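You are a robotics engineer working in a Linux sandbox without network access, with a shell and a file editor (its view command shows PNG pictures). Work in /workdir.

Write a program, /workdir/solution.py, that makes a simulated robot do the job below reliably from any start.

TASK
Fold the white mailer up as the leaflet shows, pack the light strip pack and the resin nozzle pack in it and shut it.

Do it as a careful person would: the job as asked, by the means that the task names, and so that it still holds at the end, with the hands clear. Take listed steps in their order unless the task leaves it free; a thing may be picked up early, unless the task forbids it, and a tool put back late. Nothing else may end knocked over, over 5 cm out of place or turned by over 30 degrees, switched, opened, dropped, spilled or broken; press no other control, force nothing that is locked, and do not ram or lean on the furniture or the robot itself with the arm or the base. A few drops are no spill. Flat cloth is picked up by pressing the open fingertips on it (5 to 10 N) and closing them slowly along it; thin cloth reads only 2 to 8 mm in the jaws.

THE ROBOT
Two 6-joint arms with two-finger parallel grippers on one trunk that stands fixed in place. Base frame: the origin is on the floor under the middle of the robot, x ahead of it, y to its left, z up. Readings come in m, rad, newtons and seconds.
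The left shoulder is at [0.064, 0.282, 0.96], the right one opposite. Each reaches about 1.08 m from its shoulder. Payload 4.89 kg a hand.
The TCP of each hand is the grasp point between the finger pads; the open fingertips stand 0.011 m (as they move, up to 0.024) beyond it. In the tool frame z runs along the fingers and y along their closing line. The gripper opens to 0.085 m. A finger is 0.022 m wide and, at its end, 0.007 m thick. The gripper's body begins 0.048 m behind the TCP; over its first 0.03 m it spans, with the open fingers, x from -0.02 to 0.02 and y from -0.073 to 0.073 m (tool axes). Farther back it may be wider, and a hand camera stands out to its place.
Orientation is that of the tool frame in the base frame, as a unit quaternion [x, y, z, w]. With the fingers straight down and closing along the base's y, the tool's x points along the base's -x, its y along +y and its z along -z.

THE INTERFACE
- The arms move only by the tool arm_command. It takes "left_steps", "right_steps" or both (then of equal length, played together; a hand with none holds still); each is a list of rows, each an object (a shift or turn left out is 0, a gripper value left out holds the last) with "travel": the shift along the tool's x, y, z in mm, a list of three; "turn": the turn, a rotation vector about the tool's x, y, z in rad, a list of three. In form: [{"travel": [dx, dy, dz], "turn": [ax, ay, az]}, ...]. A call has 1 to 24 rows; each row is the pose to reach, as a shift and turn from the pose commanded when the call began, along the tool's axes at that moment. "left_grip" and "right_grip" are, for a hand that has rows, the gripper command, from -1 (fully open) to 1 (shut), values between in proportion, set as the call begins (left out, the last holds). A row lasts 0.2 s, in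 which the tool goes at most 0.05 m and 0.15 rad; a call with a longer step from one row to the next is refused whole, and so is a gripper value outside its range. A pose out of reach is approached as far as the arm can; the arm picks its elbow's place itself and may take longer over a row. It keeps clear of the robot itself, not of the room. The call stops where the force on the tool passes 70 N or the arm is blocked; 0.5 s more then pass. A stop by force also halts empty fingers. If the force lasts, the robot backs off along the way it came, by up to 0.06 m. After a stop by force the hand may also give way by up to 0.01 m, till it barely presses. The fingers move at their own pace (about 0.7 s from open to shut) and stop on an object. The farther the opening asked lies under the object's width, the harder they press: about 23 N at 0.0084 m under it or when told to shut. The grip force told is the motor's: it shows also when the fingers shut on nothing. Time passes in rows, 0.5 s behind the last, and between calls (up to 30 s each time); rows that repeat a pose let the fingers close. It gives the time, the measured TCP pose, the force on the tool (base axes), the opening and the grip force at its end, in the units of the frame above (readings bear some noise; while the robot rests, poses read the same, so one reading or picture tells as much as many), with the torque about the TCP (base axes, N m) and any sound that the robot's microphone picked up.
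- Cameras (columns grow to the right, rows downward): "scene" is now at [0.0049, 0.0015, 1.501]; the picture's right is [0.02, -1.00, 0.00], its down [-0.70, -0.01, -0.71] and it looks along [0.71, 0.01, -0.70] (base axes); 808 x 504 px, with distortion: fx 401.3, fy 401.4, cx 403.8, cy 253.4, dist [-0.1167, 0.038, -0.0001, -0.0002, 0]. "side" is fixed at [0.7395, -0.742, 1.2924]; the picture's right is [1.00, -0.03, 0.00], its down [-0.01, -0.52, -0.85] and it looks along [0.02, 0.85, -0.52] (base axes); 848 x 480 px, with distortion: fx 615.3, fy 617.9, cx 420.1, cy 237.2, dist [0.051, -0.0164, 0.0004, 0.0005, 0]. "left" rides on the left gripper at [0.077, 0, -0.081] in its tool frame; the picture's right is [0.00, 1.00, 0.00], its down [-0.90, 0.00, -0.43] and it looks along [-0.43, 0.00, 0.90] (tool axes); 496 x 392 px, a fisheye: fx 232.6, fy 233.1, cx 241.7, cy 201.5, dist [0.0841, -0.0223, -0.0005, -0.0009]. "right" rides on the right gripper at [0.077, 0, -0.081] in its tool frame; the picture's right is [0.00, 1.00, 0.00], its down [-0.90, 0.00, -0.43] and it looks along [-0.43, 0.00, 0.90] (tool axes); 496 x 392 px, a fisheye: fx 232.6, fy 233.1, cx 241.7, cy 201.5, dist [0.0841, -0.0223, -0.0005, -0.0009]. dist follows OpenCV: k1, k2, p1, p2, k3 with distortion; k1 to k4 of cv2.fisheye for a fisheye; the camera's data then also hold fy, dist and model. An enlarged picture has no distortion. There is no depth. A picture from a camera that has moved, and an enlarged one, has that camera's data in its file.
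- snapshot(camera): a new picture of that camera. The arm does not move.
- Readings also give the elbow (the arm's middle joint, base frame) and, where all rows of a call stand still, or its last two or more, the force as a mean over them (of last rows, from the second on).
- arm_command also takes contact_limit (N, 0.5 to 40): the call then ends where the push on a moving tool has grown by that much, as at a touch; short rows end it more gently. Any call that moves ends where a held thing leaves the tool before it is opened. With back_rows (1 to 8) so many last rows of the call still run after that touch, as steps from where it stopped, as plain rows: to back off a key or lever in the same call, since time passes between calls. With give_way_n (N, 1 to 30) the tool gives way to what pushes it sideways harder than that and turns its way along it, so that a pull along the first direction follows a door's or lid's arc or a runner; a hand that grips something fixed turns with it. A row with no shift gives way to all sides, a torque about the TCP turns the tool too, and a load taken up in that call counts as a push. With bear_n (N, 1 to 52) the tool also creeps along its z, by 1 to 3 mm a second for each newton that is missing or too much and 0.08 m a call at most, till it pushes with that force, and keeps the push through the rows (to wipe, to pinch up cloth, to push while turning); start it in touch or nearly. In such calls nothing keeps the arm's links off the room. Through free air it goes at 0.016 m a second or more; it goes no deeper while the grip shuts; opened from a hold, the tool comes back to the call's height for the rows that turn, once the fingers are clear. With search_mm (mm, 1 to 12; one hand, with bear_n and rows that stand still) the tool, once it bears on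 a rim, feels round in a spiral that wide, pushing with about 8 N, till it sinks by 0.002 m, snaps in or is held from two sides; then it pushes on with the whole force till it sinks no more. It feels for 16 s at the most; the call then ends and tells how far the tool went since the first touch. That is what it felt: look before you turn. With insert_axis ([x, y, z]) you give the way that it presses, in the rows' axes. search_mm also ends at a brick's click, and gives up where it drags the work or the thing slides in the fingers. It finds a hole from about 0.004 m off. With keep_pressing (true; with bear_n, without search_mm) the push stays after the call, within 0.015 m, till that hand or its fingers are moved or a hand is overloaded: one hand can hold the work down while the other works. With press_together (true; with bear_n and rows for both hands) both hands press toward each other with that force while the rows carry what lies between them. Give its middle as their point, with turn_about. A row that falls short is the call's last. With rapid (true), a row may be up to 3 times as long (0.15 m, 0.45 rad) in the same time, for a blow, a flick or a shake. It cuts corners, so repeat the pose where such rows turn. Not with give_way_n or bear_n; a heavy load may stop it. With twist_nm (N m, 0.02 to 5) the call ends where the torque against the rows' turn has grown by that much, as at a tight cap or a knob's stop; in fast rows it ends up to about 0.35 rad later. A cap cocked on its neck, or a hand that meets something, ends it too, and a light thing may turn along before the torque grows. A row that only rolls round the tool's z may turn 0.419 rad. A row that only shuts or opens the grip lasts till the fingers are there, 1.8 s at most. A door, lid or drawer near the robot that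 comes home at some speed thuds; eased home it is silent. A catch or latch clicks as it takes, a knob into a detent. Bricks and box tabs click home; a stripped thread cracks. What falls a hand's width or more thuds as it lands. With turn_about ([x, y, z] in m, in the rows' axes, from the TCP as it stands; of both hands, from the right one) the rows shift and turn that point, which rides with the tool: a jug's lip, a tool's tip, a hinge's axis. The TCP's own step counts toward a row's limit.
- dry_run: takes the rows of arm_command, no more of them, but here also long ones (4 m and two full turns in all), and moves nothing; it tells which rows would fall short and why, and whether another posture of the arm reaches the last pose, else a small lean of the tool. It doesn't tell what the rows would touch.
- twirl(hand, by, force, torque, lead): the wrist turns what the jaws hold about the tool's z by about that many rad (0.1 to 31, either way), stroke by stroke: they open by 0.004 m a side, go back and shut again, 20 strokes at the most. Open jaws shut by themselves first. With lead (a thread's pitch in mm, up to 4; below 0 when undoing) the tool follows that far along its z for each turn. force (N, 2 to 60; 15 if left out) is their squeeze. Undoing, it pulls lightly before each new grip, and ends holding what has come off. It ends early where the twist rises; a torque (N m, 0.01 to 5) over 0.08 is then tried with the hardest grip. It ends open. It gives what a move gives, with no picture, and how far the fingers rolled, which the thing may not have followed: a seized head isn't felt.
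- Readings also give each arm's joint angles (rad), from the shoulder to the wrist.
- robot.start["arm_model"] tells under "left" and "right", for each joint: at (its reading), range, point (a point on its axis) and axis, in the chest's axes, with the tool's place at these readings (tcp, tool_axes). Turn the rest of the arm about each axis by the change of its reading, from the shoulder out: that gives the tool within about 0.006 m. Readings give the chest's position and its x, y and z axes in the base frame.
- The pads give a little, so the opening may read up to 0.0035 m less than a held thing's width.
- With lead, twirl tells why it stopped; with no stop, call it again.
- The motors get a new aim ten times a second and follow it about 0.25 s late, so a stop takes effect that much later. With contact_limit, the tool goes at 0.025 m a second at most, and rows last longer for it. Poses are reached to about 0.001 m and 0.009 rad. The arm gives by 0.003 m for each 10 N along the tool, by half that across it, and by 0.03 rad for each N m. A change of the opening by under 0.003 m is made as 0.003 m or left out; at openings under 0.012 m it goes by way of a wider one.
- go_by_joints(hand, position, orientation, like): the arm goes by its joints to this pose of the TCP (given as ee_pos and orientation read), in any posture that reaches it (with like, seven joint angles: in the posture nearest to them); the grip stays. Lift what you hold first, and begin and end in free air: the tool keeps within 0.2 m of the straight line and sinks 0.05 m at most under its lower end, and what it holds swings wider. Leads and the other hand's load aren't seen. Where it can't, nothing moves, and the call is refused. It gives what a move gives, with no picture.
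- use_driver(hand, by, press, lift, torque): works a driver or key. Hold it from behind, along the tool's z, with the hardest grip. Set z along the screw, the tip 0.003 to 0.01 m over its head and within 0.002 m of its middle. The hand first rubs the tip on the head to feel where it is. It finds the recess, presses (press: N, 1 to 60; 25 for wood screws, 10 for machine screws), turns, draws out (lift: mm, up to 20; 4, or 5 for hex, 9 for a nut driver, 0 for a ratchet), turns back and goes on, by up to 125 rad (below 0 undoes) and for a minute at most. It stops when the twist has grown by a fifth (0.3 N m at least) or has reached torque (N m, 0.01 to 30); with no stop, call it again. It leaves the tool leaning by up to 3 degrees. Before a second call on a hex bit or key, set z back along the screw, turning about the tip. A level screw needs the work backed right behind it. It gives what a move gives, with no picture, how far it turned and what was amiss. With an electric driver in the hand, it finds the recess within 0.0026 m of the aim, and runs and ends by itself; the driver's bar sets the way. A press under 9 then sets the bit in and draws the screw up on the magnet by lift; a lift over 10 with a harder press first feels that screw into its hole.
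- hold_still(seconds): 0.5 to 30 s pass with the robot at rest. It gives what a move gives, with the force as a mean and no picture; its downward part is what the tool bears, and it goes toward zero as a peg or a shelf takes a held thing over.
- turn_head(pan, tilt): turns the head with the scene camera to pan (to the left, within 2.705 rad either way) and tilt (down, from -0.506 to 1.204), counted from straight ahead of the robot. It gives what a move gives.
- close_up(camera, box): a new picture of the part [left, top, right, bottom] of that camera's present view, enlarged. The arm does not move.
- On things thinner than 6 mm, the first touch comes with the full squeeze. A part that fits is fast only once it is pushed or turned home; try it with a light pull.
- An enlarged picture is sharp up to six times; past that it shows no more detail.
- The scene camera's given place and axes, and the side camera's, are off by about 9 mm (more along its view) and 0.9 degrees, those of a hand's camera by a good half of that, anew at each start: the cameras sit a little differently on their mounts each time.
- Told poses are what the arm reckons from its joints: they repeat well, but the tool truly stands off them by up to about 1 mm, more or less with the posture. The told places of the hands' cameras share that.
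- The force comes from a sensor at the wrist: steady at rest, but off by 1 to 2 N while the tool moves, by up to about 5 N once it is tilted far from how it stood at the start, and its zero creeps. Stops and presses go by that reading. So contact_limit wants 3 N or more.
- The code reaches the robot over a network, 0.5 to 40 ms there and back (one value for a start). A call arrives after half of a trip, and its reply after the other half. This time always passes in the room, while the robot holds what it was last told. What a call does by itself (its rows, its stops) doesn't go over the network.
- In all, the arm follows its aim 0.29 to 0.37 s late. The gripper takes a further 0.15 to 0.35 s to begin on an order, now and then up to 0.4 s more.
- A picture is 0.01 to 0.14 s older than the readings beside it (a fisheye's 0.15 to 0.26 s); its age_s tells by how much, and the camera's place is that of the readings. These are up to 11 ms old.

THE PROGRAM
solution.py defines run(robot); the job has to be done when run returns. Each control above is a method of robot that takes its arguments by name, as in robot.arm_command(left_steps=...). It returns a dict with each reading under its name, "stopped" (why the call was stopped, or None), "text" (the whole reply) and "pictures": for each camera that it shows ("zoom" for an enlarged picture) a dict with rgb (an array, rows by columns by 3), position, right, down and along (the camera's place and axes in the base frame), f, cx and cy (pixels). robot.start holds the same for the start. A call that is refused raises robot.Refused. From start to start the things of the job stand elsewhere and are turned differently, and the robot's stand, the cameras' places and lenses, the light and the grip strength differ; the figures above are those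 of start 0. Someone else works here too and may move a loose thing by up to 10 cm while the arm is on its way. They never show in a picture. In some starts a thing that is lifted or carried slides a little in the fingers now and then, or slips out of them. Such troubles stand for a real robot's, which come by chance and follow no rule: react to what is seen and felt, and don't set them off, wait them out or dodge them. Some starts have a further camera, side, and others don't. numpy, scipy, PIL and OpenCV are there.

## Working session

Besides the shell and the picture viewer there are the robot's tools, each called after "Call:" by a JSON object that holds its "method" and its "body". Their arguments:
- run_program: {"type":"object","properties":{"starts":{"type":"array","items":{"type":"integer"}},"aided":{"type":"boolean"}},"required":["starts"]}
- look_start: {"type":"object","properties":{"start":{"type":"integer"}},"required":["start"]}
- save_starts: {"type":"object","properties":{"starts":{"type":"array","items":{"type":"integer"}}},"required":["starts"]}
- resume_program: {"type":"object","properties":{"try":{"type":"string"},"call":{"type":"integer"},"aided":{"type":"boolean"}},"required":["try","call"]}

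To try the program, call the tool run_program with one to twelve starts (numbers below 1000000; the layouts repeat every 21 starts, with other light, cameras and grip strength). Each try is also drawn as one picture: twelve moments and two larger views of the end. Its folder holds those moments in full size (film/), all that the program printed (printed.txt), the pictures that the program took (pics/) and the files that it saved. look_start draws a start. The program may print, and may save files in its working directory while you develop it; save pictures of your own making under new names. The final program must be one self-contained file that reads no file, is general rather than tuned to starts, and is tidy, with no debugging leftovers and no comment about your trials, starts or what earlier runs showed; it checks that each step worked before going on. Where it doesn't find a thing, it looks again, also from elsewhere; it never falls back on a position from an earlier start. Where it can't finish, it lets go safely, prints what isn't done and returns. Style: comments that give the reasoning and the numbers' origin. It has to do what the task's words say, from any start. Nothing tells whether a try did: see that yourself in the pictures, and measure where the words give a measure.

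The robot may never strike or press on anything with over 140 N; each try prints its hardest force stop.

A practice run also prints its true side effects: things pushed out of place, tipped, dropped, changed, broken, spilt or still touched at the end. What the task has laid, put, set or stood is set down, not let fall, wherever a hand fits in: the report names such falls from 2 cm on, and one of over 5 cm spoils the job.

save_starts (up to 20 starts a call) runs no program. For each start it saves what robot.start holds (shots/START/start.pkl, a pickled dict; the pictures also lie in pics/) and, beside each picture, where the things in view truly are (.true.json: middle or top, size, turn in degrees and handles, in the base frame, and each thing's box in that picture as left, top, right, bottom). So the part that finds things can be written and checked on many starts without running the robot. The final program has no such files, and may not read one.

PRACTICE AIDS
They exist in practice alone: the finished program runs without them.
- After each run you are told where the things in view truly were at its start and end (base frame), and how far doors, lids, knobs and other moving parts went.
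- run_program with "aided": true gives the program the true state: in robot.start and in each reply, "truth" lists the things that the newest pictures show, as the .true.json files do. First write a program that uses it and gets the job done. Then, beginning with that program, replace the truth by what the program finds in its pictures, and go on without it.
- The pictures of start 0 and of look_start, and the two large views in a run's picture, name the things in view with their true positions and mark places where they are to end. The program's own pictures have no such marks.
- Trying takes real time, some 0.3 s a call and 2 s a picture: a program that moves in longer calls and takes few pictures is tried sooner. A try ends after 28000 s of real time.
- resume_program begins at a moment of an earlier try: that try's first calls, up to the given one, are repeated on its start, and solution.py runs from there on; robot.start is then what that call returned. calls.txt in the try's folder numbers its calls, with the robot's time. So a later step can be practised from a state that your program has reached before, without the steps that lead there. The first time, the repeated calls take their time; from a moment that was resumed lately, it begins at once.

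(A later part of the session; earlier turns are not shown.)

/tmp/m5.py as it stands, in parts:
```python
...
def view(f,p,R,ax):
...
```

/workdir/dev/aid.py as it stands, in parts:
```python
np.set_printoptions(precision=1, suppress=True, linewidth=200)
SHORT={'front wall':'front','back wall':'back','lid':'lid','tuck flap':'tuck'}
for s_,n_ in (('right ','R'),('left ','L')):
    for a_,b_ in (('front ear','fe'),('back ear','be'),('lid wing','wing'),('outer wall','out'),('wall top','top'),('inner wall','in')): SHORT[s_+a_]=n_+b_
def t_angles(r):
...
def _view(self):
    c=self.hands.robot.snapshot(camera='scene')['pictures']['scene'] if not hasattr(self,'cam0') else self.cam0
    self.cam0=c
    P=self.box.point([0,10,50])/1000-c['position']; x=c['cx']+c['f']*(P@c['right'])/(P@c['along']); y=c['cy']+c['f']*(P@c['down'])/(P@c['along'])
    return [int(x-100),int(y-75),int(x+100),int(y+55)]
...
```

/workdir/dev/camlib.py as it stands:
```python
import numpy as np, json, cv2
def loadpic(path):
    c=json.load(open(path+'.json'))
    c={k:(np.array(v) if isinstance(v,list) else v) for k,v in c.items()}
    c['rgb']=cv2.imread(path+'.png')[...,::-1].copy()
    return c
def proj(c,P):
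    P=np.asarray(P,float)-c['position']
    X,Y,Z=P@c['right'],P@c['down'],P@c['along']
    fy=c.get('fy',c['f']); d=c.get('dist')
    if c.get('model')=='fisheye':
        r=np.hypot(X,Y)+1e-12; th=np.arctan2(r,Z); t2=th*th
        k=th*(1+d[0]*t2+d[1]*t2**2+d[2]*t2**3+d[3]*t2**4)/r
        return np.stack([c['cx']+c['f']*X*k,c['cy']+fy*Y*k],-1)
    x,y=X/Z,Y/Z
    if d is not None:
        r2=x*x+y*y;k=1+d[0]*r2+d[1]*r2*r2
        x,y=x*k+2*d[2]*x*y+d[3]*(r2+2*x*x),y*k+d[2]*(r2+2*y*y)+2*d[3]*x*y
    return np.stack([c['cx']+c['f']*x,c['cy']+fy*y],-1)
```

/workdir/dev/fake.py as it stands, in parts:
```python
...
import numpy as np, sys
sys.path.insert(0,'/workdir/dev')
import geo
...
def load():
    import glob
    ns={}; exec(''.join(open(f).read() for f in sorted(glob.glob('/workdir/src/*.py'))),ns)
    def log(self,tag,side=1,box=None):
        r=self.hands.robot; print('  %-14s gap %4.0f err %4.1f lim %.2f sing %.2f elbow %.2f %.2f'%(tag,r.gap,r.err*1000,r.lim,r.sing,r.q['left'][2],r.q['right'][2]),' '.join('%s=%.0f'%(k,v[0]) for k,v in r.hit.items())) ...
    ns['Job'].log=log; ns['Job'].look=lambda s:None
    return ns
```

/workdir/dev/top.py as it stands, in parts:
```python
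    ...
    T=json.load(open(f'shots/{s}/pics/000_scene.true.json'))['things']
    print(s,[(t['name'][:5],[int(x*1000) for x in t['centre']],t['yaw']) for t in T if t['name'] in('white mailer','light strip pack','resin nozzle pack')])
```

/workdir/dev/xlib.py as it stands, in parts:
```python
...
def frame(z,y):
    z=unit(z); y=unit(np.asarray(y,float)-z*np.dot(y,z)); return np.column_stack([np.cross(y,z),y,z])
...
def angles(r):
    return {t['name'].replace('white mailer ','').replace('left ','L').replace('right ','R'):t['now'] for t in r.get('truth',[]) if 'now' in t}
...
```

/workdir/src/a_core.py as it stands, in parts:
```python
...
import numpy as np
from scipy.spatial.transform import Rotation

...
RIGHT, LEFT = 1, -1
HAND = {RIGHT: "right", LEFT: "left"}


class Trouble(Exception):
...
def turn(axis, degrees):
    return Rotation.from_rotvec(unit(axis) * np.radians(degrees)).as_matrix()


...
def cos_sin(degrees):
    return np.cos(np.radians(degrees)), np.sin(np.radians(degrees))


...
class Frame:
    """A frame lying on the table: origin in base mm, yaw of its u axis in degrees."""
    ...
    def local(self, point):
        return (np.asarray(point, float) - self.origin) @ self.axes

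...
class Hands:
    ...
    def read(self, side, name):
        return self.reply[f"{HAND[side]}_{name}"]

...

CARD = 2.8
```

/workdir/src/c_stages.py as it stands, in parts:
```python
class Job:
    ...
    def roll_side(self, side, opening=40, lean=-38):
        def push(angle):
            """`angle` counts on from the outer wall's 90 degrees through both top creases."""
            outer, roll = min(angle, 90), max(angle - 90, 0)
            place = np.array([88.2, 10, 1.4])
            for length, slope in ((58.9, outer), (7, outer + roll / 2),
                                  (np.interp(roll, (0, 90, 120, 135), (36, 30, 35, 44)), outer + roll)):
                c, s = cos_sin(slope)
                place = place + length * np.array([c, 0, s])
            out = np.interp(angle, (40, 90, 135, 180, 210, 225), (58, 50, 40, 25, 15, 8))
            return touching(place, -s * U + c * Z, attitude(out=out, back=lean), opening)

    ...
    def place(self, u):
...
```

View /tmp/s.png

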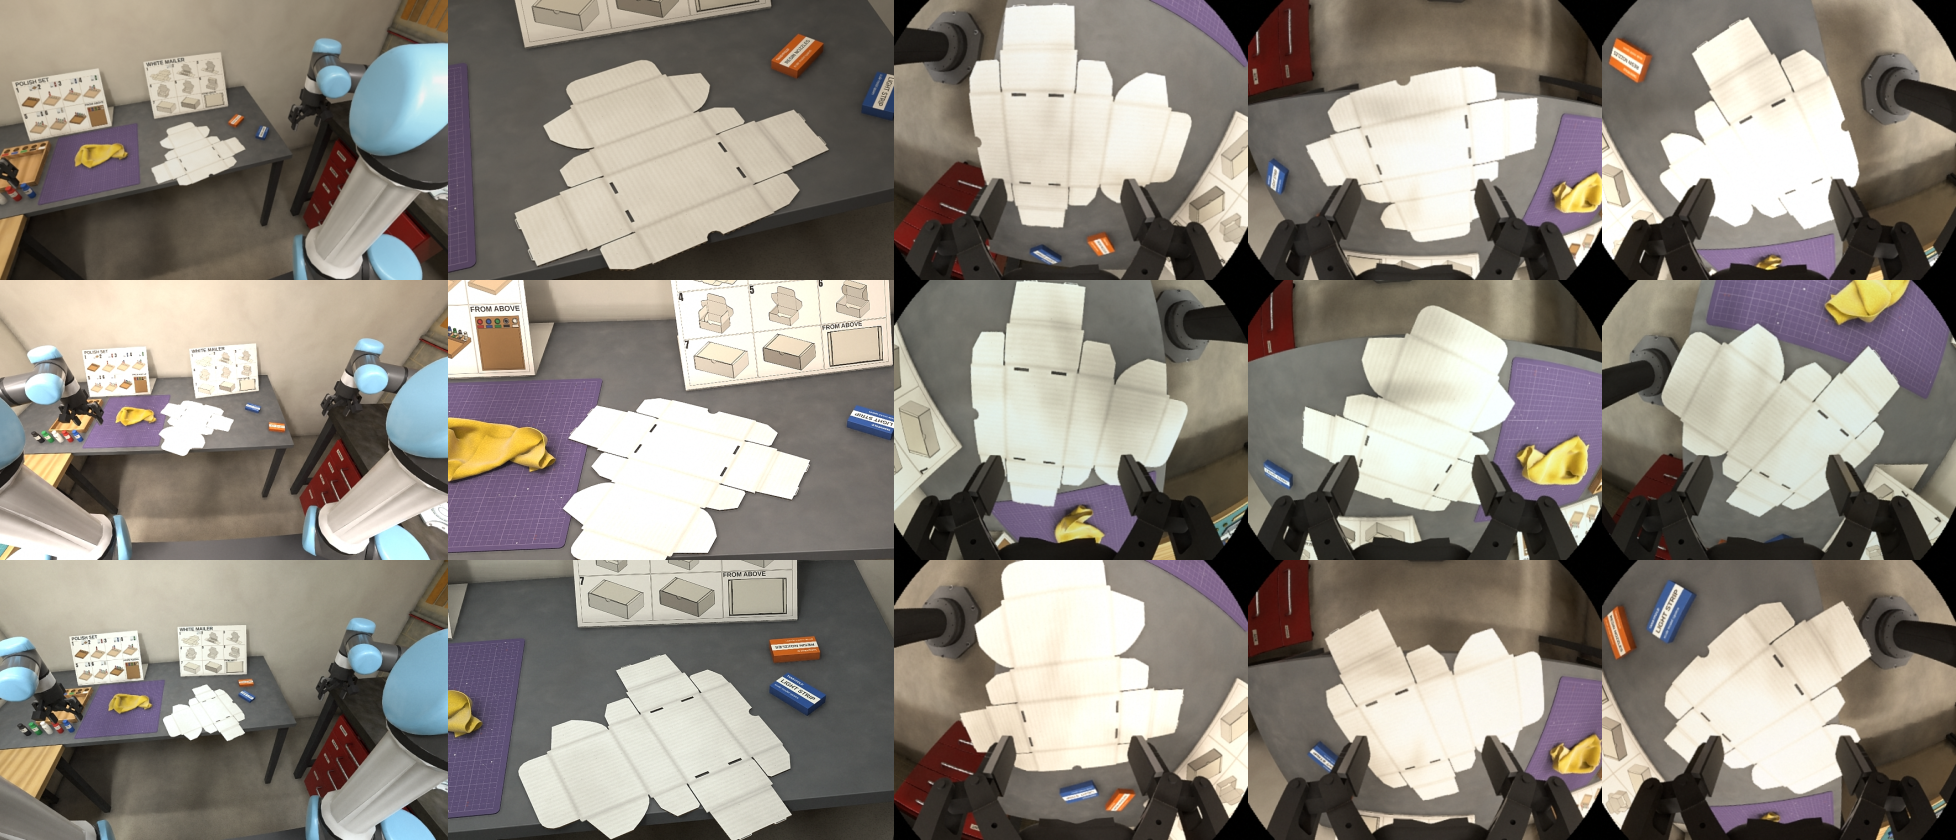

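View /tmp/t.png

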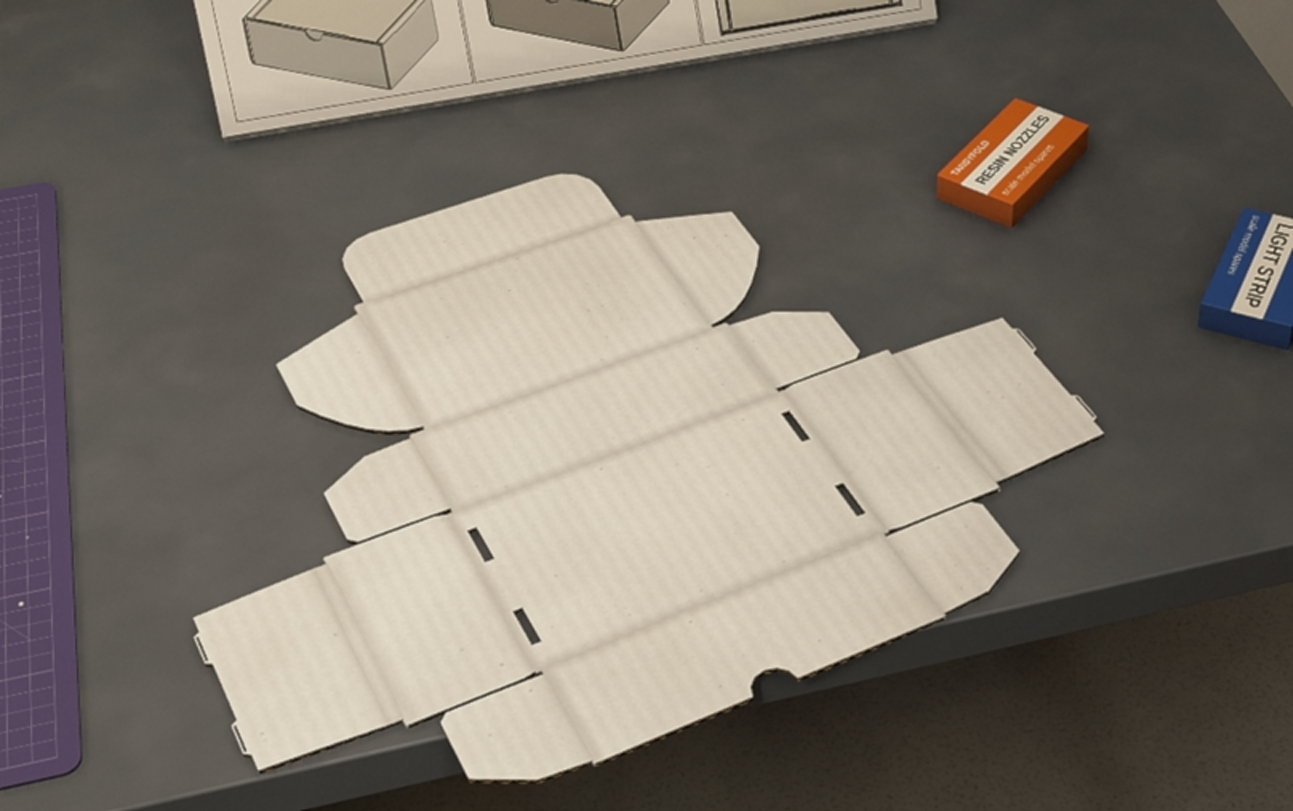

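```bash
cd /workdir && cat > src/b_vision.py <<'E'


# ------------------------------------------------------------------------------------------------
# The mailer's shape: measured on enlarged pictures of the flat blank, scaled by its known size.
# u runs to the right, v from the base's middle toward the lid; creases lie in the card's mid-plane.

def panel_table():
    """Each panel's parent, a point on its crease, the crease's axis and its outline when flat."""
    def both_halves(half):
        return half + [(-u, v) for u, v in reversed(half)]

    panels = {
        "base": (None, 0 * U, U, both_halves([(88.2, -54), (88.2, 54)])),
        "front": ("base", -54 * V, -U, both_halves([(84.8, -113.2), (84.8, -54)])),
        "back": ("base", 54 * V, U, both_halves([(84.8, 54), (84.8, 113.2)])),
        "lid": ("back", 113.2 * V, U, both_halves([(77.1, 113.2), (77.1, 217.5)])),
        "tuck": ("lid", 217.5 * V, U, both_halves([(72.2, 217.5), (72.2, 250), (66.3, 264.4), (52, 270.3)])),
    }
    ear = [(84.8, 57.2), (130.3, 57.3), (134.2, 61.3), (134.2, 94.7), (109.3, 109), (84.8, 111.6)]
    wing = [(77.1, 114.5), (88.7, 118), (100.6, 125.8), (114.5, 141.6), (126.5, 160), (126.5, 193.2), (77.1, 210.3)]
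    for side, hand in HAND.items():
        for name, parent, outline in (
                ("front ear", "front", [(u, -v) for u, v in ear]), ("back ear", "back", ear), ("wing", "lid", wing),
                ("wall", "base", [(88.2, -54), (93, -55.4), (147.1, -55.4), (147.1, 55.4), (93, 55.4), (88.2, 54)]),
                ("top", f"{hand} wall", [(147.1, -51.5), (154.1, -51.5), (154.1, 51.5), (147.1, 51.5)]),
                ("inner", f"{hand} top", [(154.1, -51.5), (210.1, -48.2), (210.1, 48.2), (154.1, 51.5)])):
            panels[f"{hand} {name}"] = (parent, side * outline[0][0] * U, -side * V,
                                        [(side * u, v) for u, v in outline])
    return panels


def sides_of(outline):
    """Start, end and outward normal of each side of a convex outline."""
    start = np.array(outline, float)
    end = np.roll(start, -1, axis=0)
    normal = (end - start) @ [[0, -1], [1, 0]]
    normal *= (np.sign(((start - start.mean(0)) * normal).sum(1)) / np.linalg.norm(normal, axis=1))[:, None]
    return start, end, normal


PANELS = panel_table()
SIDES = [sides_of(panel[3]) for panel in PANELS.values()]


def within(index, points):
    start, _, normal = SIDES[index]
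    return (points[:, :2] @ normal.T < (start * normal).sum(1)).all(1)


def edge_table():
    """Points 4 mm apart along all outlines: panel, place, outward normal and whether the card is cut there."""
    outlines = [(index, 1, sides) for index, sides in enumerate(SIDES)]
    for u in (-81.2, 81.2):
        for v in (-28, 28):
            slot = [(u - 2.25, v - 11.3), (u + 2.25, v - 11.3), (u + 2.25, v + 11.3), (u - 2.25, v + 11.3)]
            outlines.append((0, -1, sides_of(slot)))
    rows = []
    for index, sense, sides in outlines:
        for start, end, normal in zip(*sides):
            count = max(1, int(np.linalg.norm(end - start) / 4))
            rows += [(index, sense, *(start + (end - start) * (k + 0.5) / count), 0, *(sense * normal), 0)
                     for k in range(count)]
    rows = np.array(rows)
    point, outward, slot = rows[:, 2:5], rows[:, 5:8], rows[:, 1] < 0
    crease = np.any([within(index, point + outward) for index in range(len(SIDES))], axis=0)
    return rows[:, 0].astype(int), point, outward, slot | ~crease, slot


EDGE_PANEL, EDGE_POINT, EDGE_OUTWARD, EDGE_CUT, EDGE_SLOT = edge_table()


def carried_by(crease):
    """Which edge points move when this crease is folded."""
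    names = [crease]
    for name, panel in PANELS.items():
        if panel[0] in names:
            names.append(name)
    return np.isin(EDGE_PANEL, [list(PANELS).index(name) for name in names])


class Mailer:
    """The mailer as it stands: the frame of its base, and the degrees by which each crease is folded."""

    def __init__(self, frame, angles):
        placed = {None: (frame.axes, frame.point(Z * CARD / 2))}
        for name, (parent, pivot, axis, _) in PANELS.items():
            axes, origin = placed[parent]
            fold = turn(axis, angles.get(name, 0))
            placed[name] = axes @ fold, origin + axes @ (pivot - fold @ pivot)
        self.axes, self.origins = (np.array([placed[name][k] for name in PANELS]) for k in (0, 1))

    def outlines(self):
        return [origin + sides[0] @ axes[:, :2].T for origin, axes, sides in zip(self.origins, self.axes, SIDES)]

    def edge_points(self, face):
        """The edge points on the inner (face = 1) or outer (-1) face of the card."""
        flat = EDGE_POINT + np.outer(face, Z) * CARD / 2
        return self.origins[EDGE_PANEL] + np.einsum("nij,nj->ni", self.axes[EDGE_PANEL], flat)

    def first_hit(self, eye, points):
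        """How far the sight line through each point runs till it meets card, as a share of the way there."""
        nearest = np.full(len(points), np.inf)
        for index, (origin, axes) in enumerate(zip(self.origins, self.axes)):
            start, way = (eye - origin) @ axes, (points - eye) @ axes
            share = -start[2] / (way[:, 2] + 1e-9)
            nearest = np.where(within(index, start + share[:, None] * way), np.minimum(nearest, share), nearest)
        return nearest

    def edges(self, camera):
        """Where the picture has to step from white card to something darker, and in which direction.

        That is so against the background, and also against other card where the brown cut shows.
        """
        normal = self.axes[EDGE_PANEL, :, 2]
        outward = np.einsum("nij,nj->ni", self.axes[EDGE_PANEL], EDGE_OUTWARD)
        sight = camera.position - self.edge_points(0 * EDGE_PANEL)
        sight /= np.linalg.norm(sight, axis=1)[:, None]
        face = np.sign((normal * sight).sum(1))
        points = self.edge_points(face)
        cut_shows = EDGE_CUT & ((outward * sight).sum(1) > 0.3)
        along = np.cross(normal, outward)
        across = np.cross(along, sight)
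        across *= np.sign((across * (outward - normal * (face * cut_shows)[:, None])).sum(1))[:, None]
        end_on = np.linalg.norm(across, axis=1) < 0.3
        in_view = self.first_hit(camera.position, points) > 0.999
        against_room = np.isinf(self.first_hit(camera.position, points + 3 * across))
        pixels = camera.project(points)
        tangent = camera.project(points + along) - pixels
        step = tangent @ [[0, -1], [1, 0]] / np.linalg.norm(tangent, axis=1)[:, None]
        step *= np.sign(((camera.project(points + across) - pixels) * step).sum(1))[:, None]
        shown = in_view & ~end_on & (cut_shows | against_room | EDGE_SLOT) & camera.shows(pixels)
        return shown, face, pixels, step


# ------------------------------------------------------------------------------------------------
# Seeing

class Camera:
    """A picture and its camera. `error` corrects the mount: three turns (degrees), three shifts (mm)."""

    def __init__(self, picture, error):
        self.picture = picture
        axes = np.column_stack([picture["right"], picture["down"], picture["along"]])
        self.position = 1000 * np.array(picture["position"]) + axes @ error[3:]
        self.axes = axes @ Rotation.from_rotvec(np.radians(error[:3])).as_matrix()

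    def project(self, points):
        x, y, z = np.moveaxis((points - self.position) @ self.axes, -1, 0)
        picture, k = self.picture, self.picture.get("dist", np.zeros(4))
        radius = np.hypot(x, y) + 1e-9
        if picture.get("model") == "fisheye":
            angle = np.arctan2(radius, z)
            scale = angle * np.polyval([k[3], k[2], k[1], k[0], 1], angle ** 2) / radius
        else:
            z = np.maximum(z, 1)
            scale = np.polyval([k[1], k[0], 1], (radius / z) ** 2) / z
        return np.stack([picture["cx"] + picture["f"] * x * scale,
                         picture["cy"] + picture.get("fy", picture["f"]) * y * scale], axis=-1)

    def shows(self, pixels):
        return ((pixels > 5) & (pixels < np.array(self.picture["rgb"].shape[1::-1]) - 6)).all(-1)

    def whiteness(self, pixels):
        """The weakest colour channel: high on white card, low on the table and on all that is coloured."""
        if "white" not in self.picture:
            self.picture["white"] = cv2.GaussianBlur(self.picture["rgb"].min(2).astype("f4"), (0, 0), 0.6)
        return sample(self.picture["white"], pixels)

    def drop_to(self, height, points):
        """Where the sight lines through these points meet a level plane."""
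        way = points - self.position
        return self.position + way * ((height - self.position[2]) / way[..., 2:])


def sample(image, pixels):
    return cv2.remap(image, pixels.astype("f4"), None, cv2.INTER_LINEAR, borderMode=cv2.BORDER_REPLICATE)


def plan_grid(low, high, height, cell):
    x, y = np.meshgrid(np.arange(low[0], high[0], cell), np.arange(low[1], high[1], cell), indexing="ij")
    return np.stack([x, y, np.full(x.shape, height)], axis=-1)


def find_steps(camera, pixels, step, reach):
    """The offset (pixels) of the best step from bright to dark across each edge, and its strength (0 to 1)."""
    offsets = np.arange(-reach - 1.5, reach + 1.6, 0.5)
    line = pixels[:, None] + offsets[:, None] * step[:, None]
    # Averaging along the edge evens out the flutes that show in the cut.
    profile = sum(camera.whiteness(line + k * step[:, None, ::-1] * [1, -1]) for k in (-1.5, 0, 1.5)) / 3
    fall = profile[:, :-4] - profile[:, 4:]
    offsets = offsets[2:-2]
    best = 1 + (fall * (1 - 0.4 * (offsets / offsets[-1]) ** 2))[:, 1:-1].argmax(1)
    before, peak, after = (fall[np.arange(len(fall)), best + k] for k in (-1, 0, 1))
    offset = offsets[best] + np.clip(0.25 * (after - before) / np.maximum(2 * peak - before - after, 1e-3), -0.5, 0.5)
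    white = np.percentile(camera.picture["white"], 97)
    return offset, np.clip(peak / (0.12 * white) - 0.5, 0, 1)


def agreement(camera, mailer, part=True, reach=2):
    """How many of the expected edges are in the picture, and how many were expected."""
    shown, _, pixels, step = mailer.edges(camera)
    shown &= part
    return (find_steps(camera, pixels[shown], step[shown], reach)[1].sum(), shown.sum()) if shown.any() else (0, 0)


def fit(scenes, start, spread, reaches):
    """Adjusts parameters till the edges fit. `scenes` turns them into (camera, mailer) pairs.

    `spread` is how far each may be off at the outset; the search narrows through `reaches` (pixels).
    """
    start, spread = np.array(start, float), np.array(spread, float)
    shift = np.zeros(len(start))
    for reach in reaches:
        slopes, misses, strengths = [], [], []
        nudged = [scenes(start + spread * (shift + 0.01 * row)) for row in np.eye(len(start))]
        for k, (camera, mailer) in enumerate(scenes(start + spread * shift)):
            shown, face, pixels, step = mailer.edges(camera)
            if shown.any():
                offset, strength = find_steps(camera, pixels[shown], step[shown], reach)
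                moved = np.array([pairs[k][0].project(pairs[k][1].edge_points(face)) for pairs in nudged]) - pixels
                slopes.append((moved * step).sum(-1).T[shown] / 0.01)
                misses.append(offset)
                strengths.append(strength)
        if not slopes:
            break
        slope, miss, strength = map(np.concatenate, (slopes, misses, strengths))
        change = np.zeros(len(start))
        for scale in np.geomspace(reach, max(0.6, reach / 6), 6):
            # Fingers and shadows make false edges: what does not agree with the rest loses its weight.
            weighted = slope.T * strength / (1 + ((miss - slope @ change) / scale) ** 2) ** 2 / scale ** 2
            change = np.linalg.solve(weighted @ slope + np.eye(len(start)), weighted @ miss - shift)
        shift += change
    return start + spread * shift


def search_mailer(camera, near, angles, radius, yaws, cell=3):
    """Tries the mailer's silhouette at all places within `radius` of a frame, at each yaw."""
    half = 150
    corner = near.origin[:2] - radius - half * cell
    grid = plan_grid(corner, 2 * near.origin[:2] - corner, near.origin[2], cell)
    plan = camera.whiteness(camera.project(grid))
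    best = -np.inf, near
    for yaw in yaws:
        shape = np.zeros((2 * half, 2 * half), "u1")
        for outline in Mailer(Frame(near.origin, yaw), angles).outlines():
            cells = (camera.drop_to(near.origin[2], outline) - near.origin)[:, 1::-1] / cell + half
            cv2.fillConvexPoly(shape, np.round(cells).astype("i4"), 1)
        outside = cv2.dilate(shape, np.ones((13, 13), "u1")) - shape
        inside = shape - cv2.erode(shape, np.ones((13, 13), "u1"))
        contrast = cv2.matchTemplate(plan, (inside / inside.sum() - outside / outside.sum()).astype("f4"), cv2.TM_CCORR)
        if contrast.max() > best[0]:
            row, column = np.unravel_index(contrast.argmax(), contrast.shape)
            best = contrast.max(), Frame(grid[row + half, column + half], yaw)
    return best[1]
E
python3 - <<'E'
s=open('/workdir/src/a_core.py').read()
s=s.replace("\n\nCARD = 2.8\n","").replace('HAND = {RIGHT: "right", LEFT: "left"}\n','HAND = {RIGHT: "right", LEFT: "left"}\nCARD = 2.8\n')
open('/workdir/src/a_core.py','w').write(s)
E
cat > dev/vlib.py <<'E'
import sys,glob,pickle,json,time,numpy as np,cv2
sys.path.insert(0,'/workdir/dev')
exec(''.join(open(f).read() for f in sorted(glob.glob('/workdir/src/*.py'))))
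np.set_printoptions(precision=2,suppress=True,linewidth=200)
def overlay(cam,m,k=1.0,reach=2):
    im=cv2.resize(cam.picture['rgb'][...,::-1],None,fx=k,fy=k,interpolation=cv2.INTER_CUBIC).copy()
    sh,f,px,st=m.edges(cam); off,s=find_steps(cam,px[sh],st[sh],reach)
    for p,q in zip(px[sh],s): cv2.circle(im,tuple(int(v) for v in np.round(((p+0.5)*k-0.5)*8)),10,(0,200,0) if q>0.5 else (0,0,255),-1,cv2.LINE_AA,3)
    return im
def true_frame(T):
    # averages all flat panel centres for finer resolution
    m=[t for t in T if t['name']=='white mailer'][0]; c=np.array(m['centre'])*1000
    loc={'inner wall':(183.0,0),'wall top':(150.6,0),'outer wall':(117.6,0)}
    P=[(0,0)];Q=[c[:2]]
    for t in T:
        n=t['name'].replace('white mailer ','')
        if abs(t.get('now',9))>2: continue
        p={'front wall':(0,-83.6),'back wall':(0,83.6),'lid':(0,165.35),'tuck flap':(0,243.9)}.get(n)
        for k,v in loc.items():
            if n.endswith(k): p=(v[0]*(1 if n.startswith('right') else -1),0)
        if p: P.append(p);Q.append(np.array(t['centre'][:2])*1000)
    P=np.array(P,float)@[1,1j];Q=np.array(Q)@[1,1j]
    if len(P)<3: return Frame([*c[:2],730],m['yaw'])
    r=((Q-Q.mean())*(P-P.mean()).conj()).sum(); r/=abs(r); o=Q.mean()-r*P.mean()
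    return Frame([o.real,o.imag,730],np.degrees(np.angle(r)))
E
cat > /tmp/t1.py <<'E'
exec(open('/workdir/dev/vlib.py').read())
ims=[]
for s in (1,4,8,9,11,14):
    d=pickle.load(open(f'/workdir/runs/037_start{s}/cal.pkl','rb')); T=true_frame(d['truth']); t0=time.time()
    z=np.zeros(6); sc=Camera(d['scene'],z)
    f=search_mailer(sc,Frame([800,0,730],0),{},350,range(0,360,5)); t1=time.time()
    g=search_mailer(Camera(d['views'][1],z),f,{},40,f.yaw+np.arange(-6,7,2))
    e0=np.r_[0,0,0,sc.axes.T@(g.origin-f.origin)]
    def scenes(x):
        m=Mailer(Frame([x[0],x[1],730+x[3]],x[2]),{})
        return [(Camera(v,x[4:10]),m) for v in d['views']]+[(Camera(d['zoom'],x[10:]+e0),m)]
    x=fit(scenes,np.r_[*g.origin[:2],g.yaw,np.zeros(13)],[10,10,3,0.01,*[0.5]*3,*[4]*3,*[0.9]*3,*[12]*3],(14,14,8,5,3,2,2))
    print(s,'rough',f.origin-T.origin,'hand',g.origin-T.origin,'fit',x[:2]-T.origin[:2],'%.2f'%((x[2]-T.yaw+180)%360-180),x[3:10],x[10:]+e0,[('%d/%d'%agreement(*p)) for p in scenes(x)],'%.1f %.1f'%(t1-t0,time.time()-t1))
    if s in(1,9): ims.append(np.hstack([cv2.resize(overlay(*p,k=1.3),(int(p[0].picture['rgb'].shape[1]*500/p[0].picture['rgb'].shape[0]),500)) for p in scenes(x)[2:]])[:,:1400])
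cv2.imwrite('/tmp/s.png',np.vstack(ims))
E
python3 /tmp/t1.py
```

```text
1 rough [ 0.55 -1.14  0.  ] hand [ 2.55 -2.14  0.  ] fit [0.33 0.53] 0.44 [ 0.    0.14 -0.12 -0.39  2.6  -1.69  2.8 ] [ 0.2  -0.18 -0.02  5.98  0.99 -7.62] ['435/473', '424/475', '412/473', '482/490'] 0.4 0.3
4 rough [21.85  5.83  0.  ] hand [-3.15 -1.17  0.  ] fit [-0.12 -0.81] 0.46 [ 0.   -0.39  0.01 -0.12  1.    3.02  6.72] [-0.23 -0.14 -0.81  7.71  7.05  2.51] ['415/457', '420/475', '434/477', '482/490'] 0.4 0.3
8 rough [  1.34 -10.23   0.  ] hand [ 0.34 -5.23  0.  ] fit [0.01 0.81] 0.17 [0.   0.13 0.12 0.21 4.82 0.29 2.58] [-0.1  -0.16 -1.06 -6.05 -4.7  -0.82] ['410/455', '409/492', '463/485', '444/451'] 0.4 0.3
9 rough [9.   7.89 0.  ] hand [ 2.   -2.11  0.  ] fit [0.03 1.14] -0.34 [ 0.   -0.15 -0.19  0.71  2.23  0.92  3.85] [ -0.7    0.6   -0.75  -7.67 -12.41   6.38] ['391/476', '367/475', '388/485', '418/480'] 0.4 0.3
11 rough [-11.  18.   0.] hand [ 3. -4.  0.] fit [-0.39 -0.94] -0.27 [-0.    0.63 -0.16  0.94  6.43 -0.2  -4.95] [ 0.46  0.39  0.82 10.64 -1.    0.27] ['442/475', '402/491', '416/478', '414/421'] 0.4 0.3
14 rough [-11. -20.   0.] hand [0. 6. 0.] fit [-0.48  0.72] -0.36 [ 0.   -0.48 -0.    0.01 -3.92 -1.57  0.88] [  0.11  -0.54  -0.62 -10.7   -5.92  -6.97] ['404/458', '444/481', '416/475', '468/474'] 0.4 0.3
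```

View /tmp/s.png

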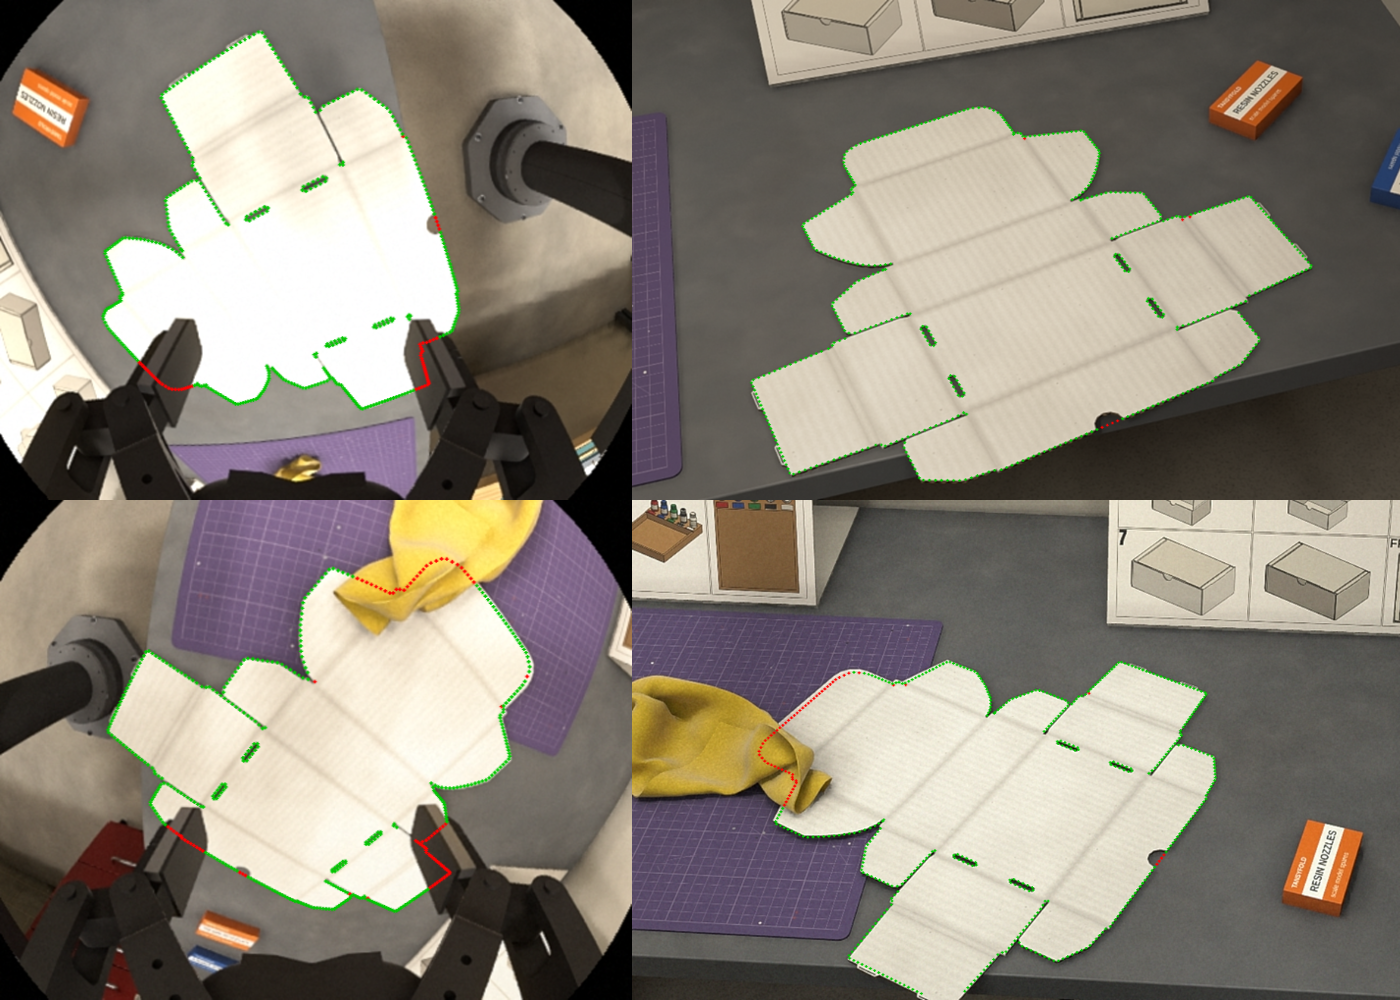

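```bash
cd /workdir && cat >> src/b_vision.py <<'E'


def survey_table(camera, mailer, near):
    """A frame on the table's front edge, abreast of the robot, and the bare room in it.

    Returns the frame, the u of the room's left and right ends, its depth and the table's colour.
    """
    def plan(frame, low, high, cell):
        pixels = camera.project(frame.point(plan_grid(low, high, 0, cell)))
        colours = sample(camera.picture["rgb"], pixels).astype("f4") + 1
        open_view = camera.shows(pixels) & (sample(covered, pixels) == 0)
        return np.where(open_view[..., None], colours, np.nan).view(np.ma.MaskedArray), open_view

    covered = np.zeros(camera.picture["rgb"].shape[:2], "u1")
    for outline in mailer.outlines():
        cv2.fillConvexPoly(covered, np.round(camera.project(outline)).astype("i4"), 1)
    covered = cv2.dilate(covered, np.ones((13, 13), "u1"))

    # The top is lighter than the table's front face; the first such step toward the robot is its edge.
    steps = []
    for yaw in np.arange(-94, -85.9, 0.5):
        frame = Frame([near.origin[0], 0, near.origin[2]], yaw)
        middle = frame.local(near.origin)[0]
        colours, _ = plan(frame, (middle - 150, -300), (middle + 300, 60), 1.5)
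        light = np.log(colours.sum(2))
        steps.append(np.ma.median(np.ma.masked_invalid(light[:, 4:] - light[:, :-4]), axis=0).filled(0))
    steps = np.array(steps)
    found = np.flatnonzero(steps.max(0) > 0.1)
    if not len(found):
        return None
    first = max(found[-1] - 8, 0)
    turned, row = np.unravel_index(steps[:, first:].argmax(), steps[:, first:].shape)
    frame = Frame([near.origin[0], 0, near.origin[2]], -94 + turned / 2)
    frame = Frame(frame.point((0, -300 + (first + row + 2) * 1.5, 0)), frame.yaw)

    colours, open_view = plan(frame, (-600, 0), (750, 600), 3)
    colours = np.asarray(colours)
    middle = int((frame.local(near.origin)[0] + 600) / 3)
    colour = np.nanmedian(colours[middle:middle + 100, 10:130].reshape(-1, 3), axis=0)
    ratio = np.log(colours / colour)
    bare = (np.ptp(ratio, axis=2) < 0.14) & (np.abs(ratio.mean(2) + 0.1) < 0.55)
    across = bare[:, 15:130].sum(1) + 1 > 0.4 * open_view[:, 15:130].sum(1)
    runs = np.split(np.arange(len(across)), np.flatnonzero(np.diff(across)) + 1)
    run = max((run for run in runs if across[run[0]]), key=lambda run: bare[run].sum())
    deep = bare[run[:160], 100:].sum(0) + 1 > 0.75 * open_view[run[:160], 100:].sum(0)
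    return frame, 3 * run[0] - 600, 3 * run[-1] - 600, 300 + 3 * np.r_[deep, False].argmin(), colour


# The packs are cartons of 84 x 48 x 17 mm; the range of hue (degrees) that each is printed in.
PACK = np.array([(u, v, z) for u in (-24, 24) for v in (-42, 42) for z in (0, 17)], float)
PACK_HUES = {"light strip pack": (200, 232), "resin nozzle pack": (10, 34)}


def printed(camera, name, grey):
    """Which pixels have this pack's colour, once the light's cast is taken out with the table's grey."""
    balanced = cv2.GaussianBlur(camera.picture["rgb"] * (grey.mean() / grey), (0, 0), 0.7).astype("f4")
    hue, saturation, value = cv2.split(cv2.cvtColor(balanced, cv2.COLOR_RGB2HSV))
    low, high = PACK_HUES[name]
    return ((hue > low) & (hue < high) & (saturation > 0.5) & (value > 0.3 * grey.mean())).astype("u1")


def find_packs(camera, name, grey, height):
    """Frames (v along the pack) that fit patches of the pack's colour, each with its misfit in mm."""
    mm_per_pixel = 1000 / camera.picture["f"]
    # The white label splits the colour in two; 22 mm of closing joins the halves.
    join = np.ones((int(22 / mm_per_pixel) | 1,) * 2, "u1")
    colour = cv2.morphologyEx(printed(camera, name, grey), cv2.MORPH_OPEN, np.ones((2, 2), "u1"), anchor=(0, 0))
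    count, labels = cv2.connectedComponents(cv2.morphologyEx(colour, cv2.MORPH_CLOSE, join))
    directions = np.column_stack(cos_sin(np.arange(0, 360, 7.5)))
    found = []
    for label in range(1, count):
        pixels = np.argwhere(labels == label)[:, ::-1]
        if not 1200 < len(pixels) * mm_per_pixel ** 2 < 9000:
            continue
        extent = (pixels @ directions.T).max(0) + 0.5

        def misfit(place):
            corners = camera.project(Frame([*place[:2], height], place[2]).point(PACK))
            return ((corners @ directions.T).max(0) - extent) * mm_per_pixel

        sight = camera.axes @ np.r_[(pixels.mean(0) - [camera.picture["cx"], camera.picture["cy"]]), camera.picture["f"]]
        middle = camera.drop_to(height + 8, camera.position + sight)
        best = min((least_squares(misfit, [*middle[:2], yaw], loss="soft_l1") for yaw in (0, 45, 90, 135)),
                   key=lambda result: result.cost)
        found.append((np.sqrt(np.mean(best.fun ** 2)), Frame([*best.x[:2], height], best.x[2] % 180 - 180)))
    return sorted(found, key=lambda pair: pair[0])
E
sed -i 's/^from scipy.spatial.transform import Rotation/from scipy.optimize import least_squares\nfrom scipy.spatial.transform import Rotation/' src/a_core.py
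cat > /tmp/t2.py <<'E'
exec(open('/workdir/dev/vlib.py').read())
import warnings; warnings.simplefilter('ignore')
from camlib import loadpic
ims=[]
for s in range(20):
    p=loadpic(f'/workdir/shots/{s}/pics/000_scene'); TT=json.load(open(f'/workdir/shots/{s}/pics/000_scene.true.json'))['things']; T=true_frame(TT)
    z=np.zeros(6); sc=Camera(p,z)
    f=search_mailer(sc,Frame([800,0,730],0),{},350,range(0,360,5))
    e0=np.r_[0,0,0,sc.axes.T@(T.origin-f.origin)]
    e=fit(lambda x:[(Camera(p,x),Mailer(T,{}))],e0,[.9]*3+[12]*3,(5,4,3,2,2)); sc=Camera(p,e)
    r=survey_table(sc,Mailer(T,{}),T); F,l,rr,dp,col=r
    out=[]
    for n in PACK_HUES:
        t=[t for t in TT if t['name']==n][0]
        out.append([('%.1f'%m,(g.origin[:2]-np.array(t['centre'][:2])*1000).round(1).tolist(),round((g.yaw+90-t['yaw']+90)%180-90)) for m,g in find_packs(sc,n,col,730)])
    print(s,(f.origin-T.origin)[:2].round(),round((f.yaw-T.yaw+180)%360-180),'edge %.0f'%F.origin[0],F.yaw,l,rr,rr-l,dp,out)
    im=p['rgb'][...,::-1].copy(); im=cv2.resize(im,None,fx=1,fy=1)
    cv2.polylines(im,[np.round(sc.project(F.point([(l,0,0),(rr,0,0),(rr,dp,0),(l,dp,0)]))).astype('i4')],True,(0,255,0),1)
    c=sc.project(F.point([(l+rr)/2,200,0])).astype(int); ims.append(im[c[1]-100:c[1]+100,c[0]-190:c[0]+190])
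cv2.imwrite('/tmp/s.png',np.vstack([np.hstack(ims[i:i+4]) for i in range(0,20,4)]))
E
python3 /tmp/t2.py
```

```text
0 [6. 9.] -1 edge 590 -90.0 225 399 174 315 [[('7.1', [6.8, 3.1], -5)], [('1.2', [5.6, 2.6], -1)]]
1 [ 1. -1.] 3 edge 659 -93.0 -138 747 885 441 [[('6.0', [6.8, 3.0], 2), ('14.1', [-53.3, 1059.2], 71)], [('1.3', [5.2, 2.5], 1), ('24.4', [-834.1, -395.9], -23), ('35.7', [1555.2, -2932.0], -62)]]
2 [ 7. 18.] 2 edge 590 -90.0 -231 450 681 462 [[('8.4', [-1.5, -3.6], 34), ('14.5', [68.3, 1070.0], -57)], [('1.6', [7.3, 2.7], -2), ('50.8', [-29.1, 1039.6], -59)]]
3 [19. -2.] -2 edge 651 -92.0 243 672 429 303 [[('13.2', [-201.2, 913.7], -16)], [('1.3', [6.0, 4.9], 2), ('73.6', [1424.0, -3164.9], -59), ('80.5', [1630.1, -2815.5], -54)]]
4 [22.  6.] 0 edge 800 -86.0 426 747 321 600 [[('6.6', [3.3, -4.7], 25), ('12.9', [-123.3, 1033.9], -89)], [('15.9', [-24.3, 1156.8], 45)]]
5 [ 34. -12.] 0 edge 588 -90.0 -159 396 555 300 [[('9.5', [9.8, 16.0], -28)], [('1.4', [6.5, 3.3], 2), ('11.0', [1643.0, -2853.5], 47), ('24.9', [-398.2, 1017.8], 71)]]
6 [16. -6.] 0 edge 747 -91.0 126 399 273 309 [[('4.1', [6.7, 1.4], 3)], [('1.9', [4.7, 2.9], 4), ('55.0', [1582.1, -2886.8], -29)]]
7 [-2. -2.] -2 edge 830 -94.0 78 579 501 411 [[('7.6', [-0.7, 10.1], -45), ('14.1', [-104.9, 1023.1], -32)], [('1.4', [6.4, 2.0], -1), ('51.6', [1539.2, -2904.5], 7), ('61.5', [1214.7, -3024.4], 4)]]
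8 [  2. -10.] -2 edge 589 -89.5 -285 405 690 414 [[], [('1.8', [6.7, 4.1], 4), ('15.0', [1823.8, -2884.2], -34), ('41.7', [137.7, 1093.8], 50)]]
9 [9. 8.] 0 edge 593 -89.0 -291 690 981 450 [[('4.6', [14.0, 1.2], 1)], [('2.3', [7.7, 3.3], 1)]]
10 [20.  6.] -3 edge 589 -90.0 -282 402 684 459 [[('8.5', [1.2, 15.0], -35), ('13.6', [28.5, 963.7], -14)], [('1.0', [8.8, 4.0], -2), ('21.3', [-418.3, 1042.5], -30)]]
11 [-11.  17.] 0 edge 695 -91.5 -285 396 681 447 [[('5.1', [6.4, 3.1], 6)], [('0.8', [5.5, 5.7], -1), ('47.2', [-64.2, 1075.3], -59)]]
12 [-6. -0.] 2 edge 692 -94.0 90 390 300 300 [[], [('1.7', [6.5, 2.7], 2), ('71.9', [-572.9, 1039.9], -79)]]
13 [-11.  -1.] 1 edge 593 -90.5 225 399 174 300 [[], [('1.3', [6.9, 2.2], -1)]]
14 [-11. -20.] -2 edge 652 -92.5 213 453 240 309 [[('7.6', [7.3, 3.5], -12)], [('2.0', [6.5, -0.1], -1), ('77.0', [1508.8, -3000.4], -75)]]
15 [-1. 12.] -1 edge 602 -92.5 -237 447 684 441 [[('5.8', [5.9, 3.0], -5)], [('0.9', [5.6, 2.0], 0), ('23.2', [1266.6, -2993.9], 45)]]
16 [-2. 14.] 1 edge 589 -90.0 -282 396 678 459 [[('7.7', [3.5, 2.4], 4)], [('1.1', [4.2, 3.4], 1), ('16.0', [1633.1, -2778.7], -46), ('41.5', [88.2, 1064.0], -6)]]
17 [-20.  -6.] 2 edge 591 -90.5 -189 399 588 300 [[('7.3', [7.1, 3.4], -1)], [('1.7', [5.7, 4.3], 2), ('33.6', [-421.4, 881.2], 53)]]
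18 [-7. 17.] -2 edge 601 -92.5 -234 447 681 300 [[], [('1.9', [5.6, 3.2], -2)]]
19 [-17.   9.] 0 edge 604 -92.5 21 576 555 342 [[], [('1.5', [6.7, 2.4], -1), ('10.1', [562.8, -3015.9], 64), ('75.5', [1554.9, -3021.9], -80)]]
```

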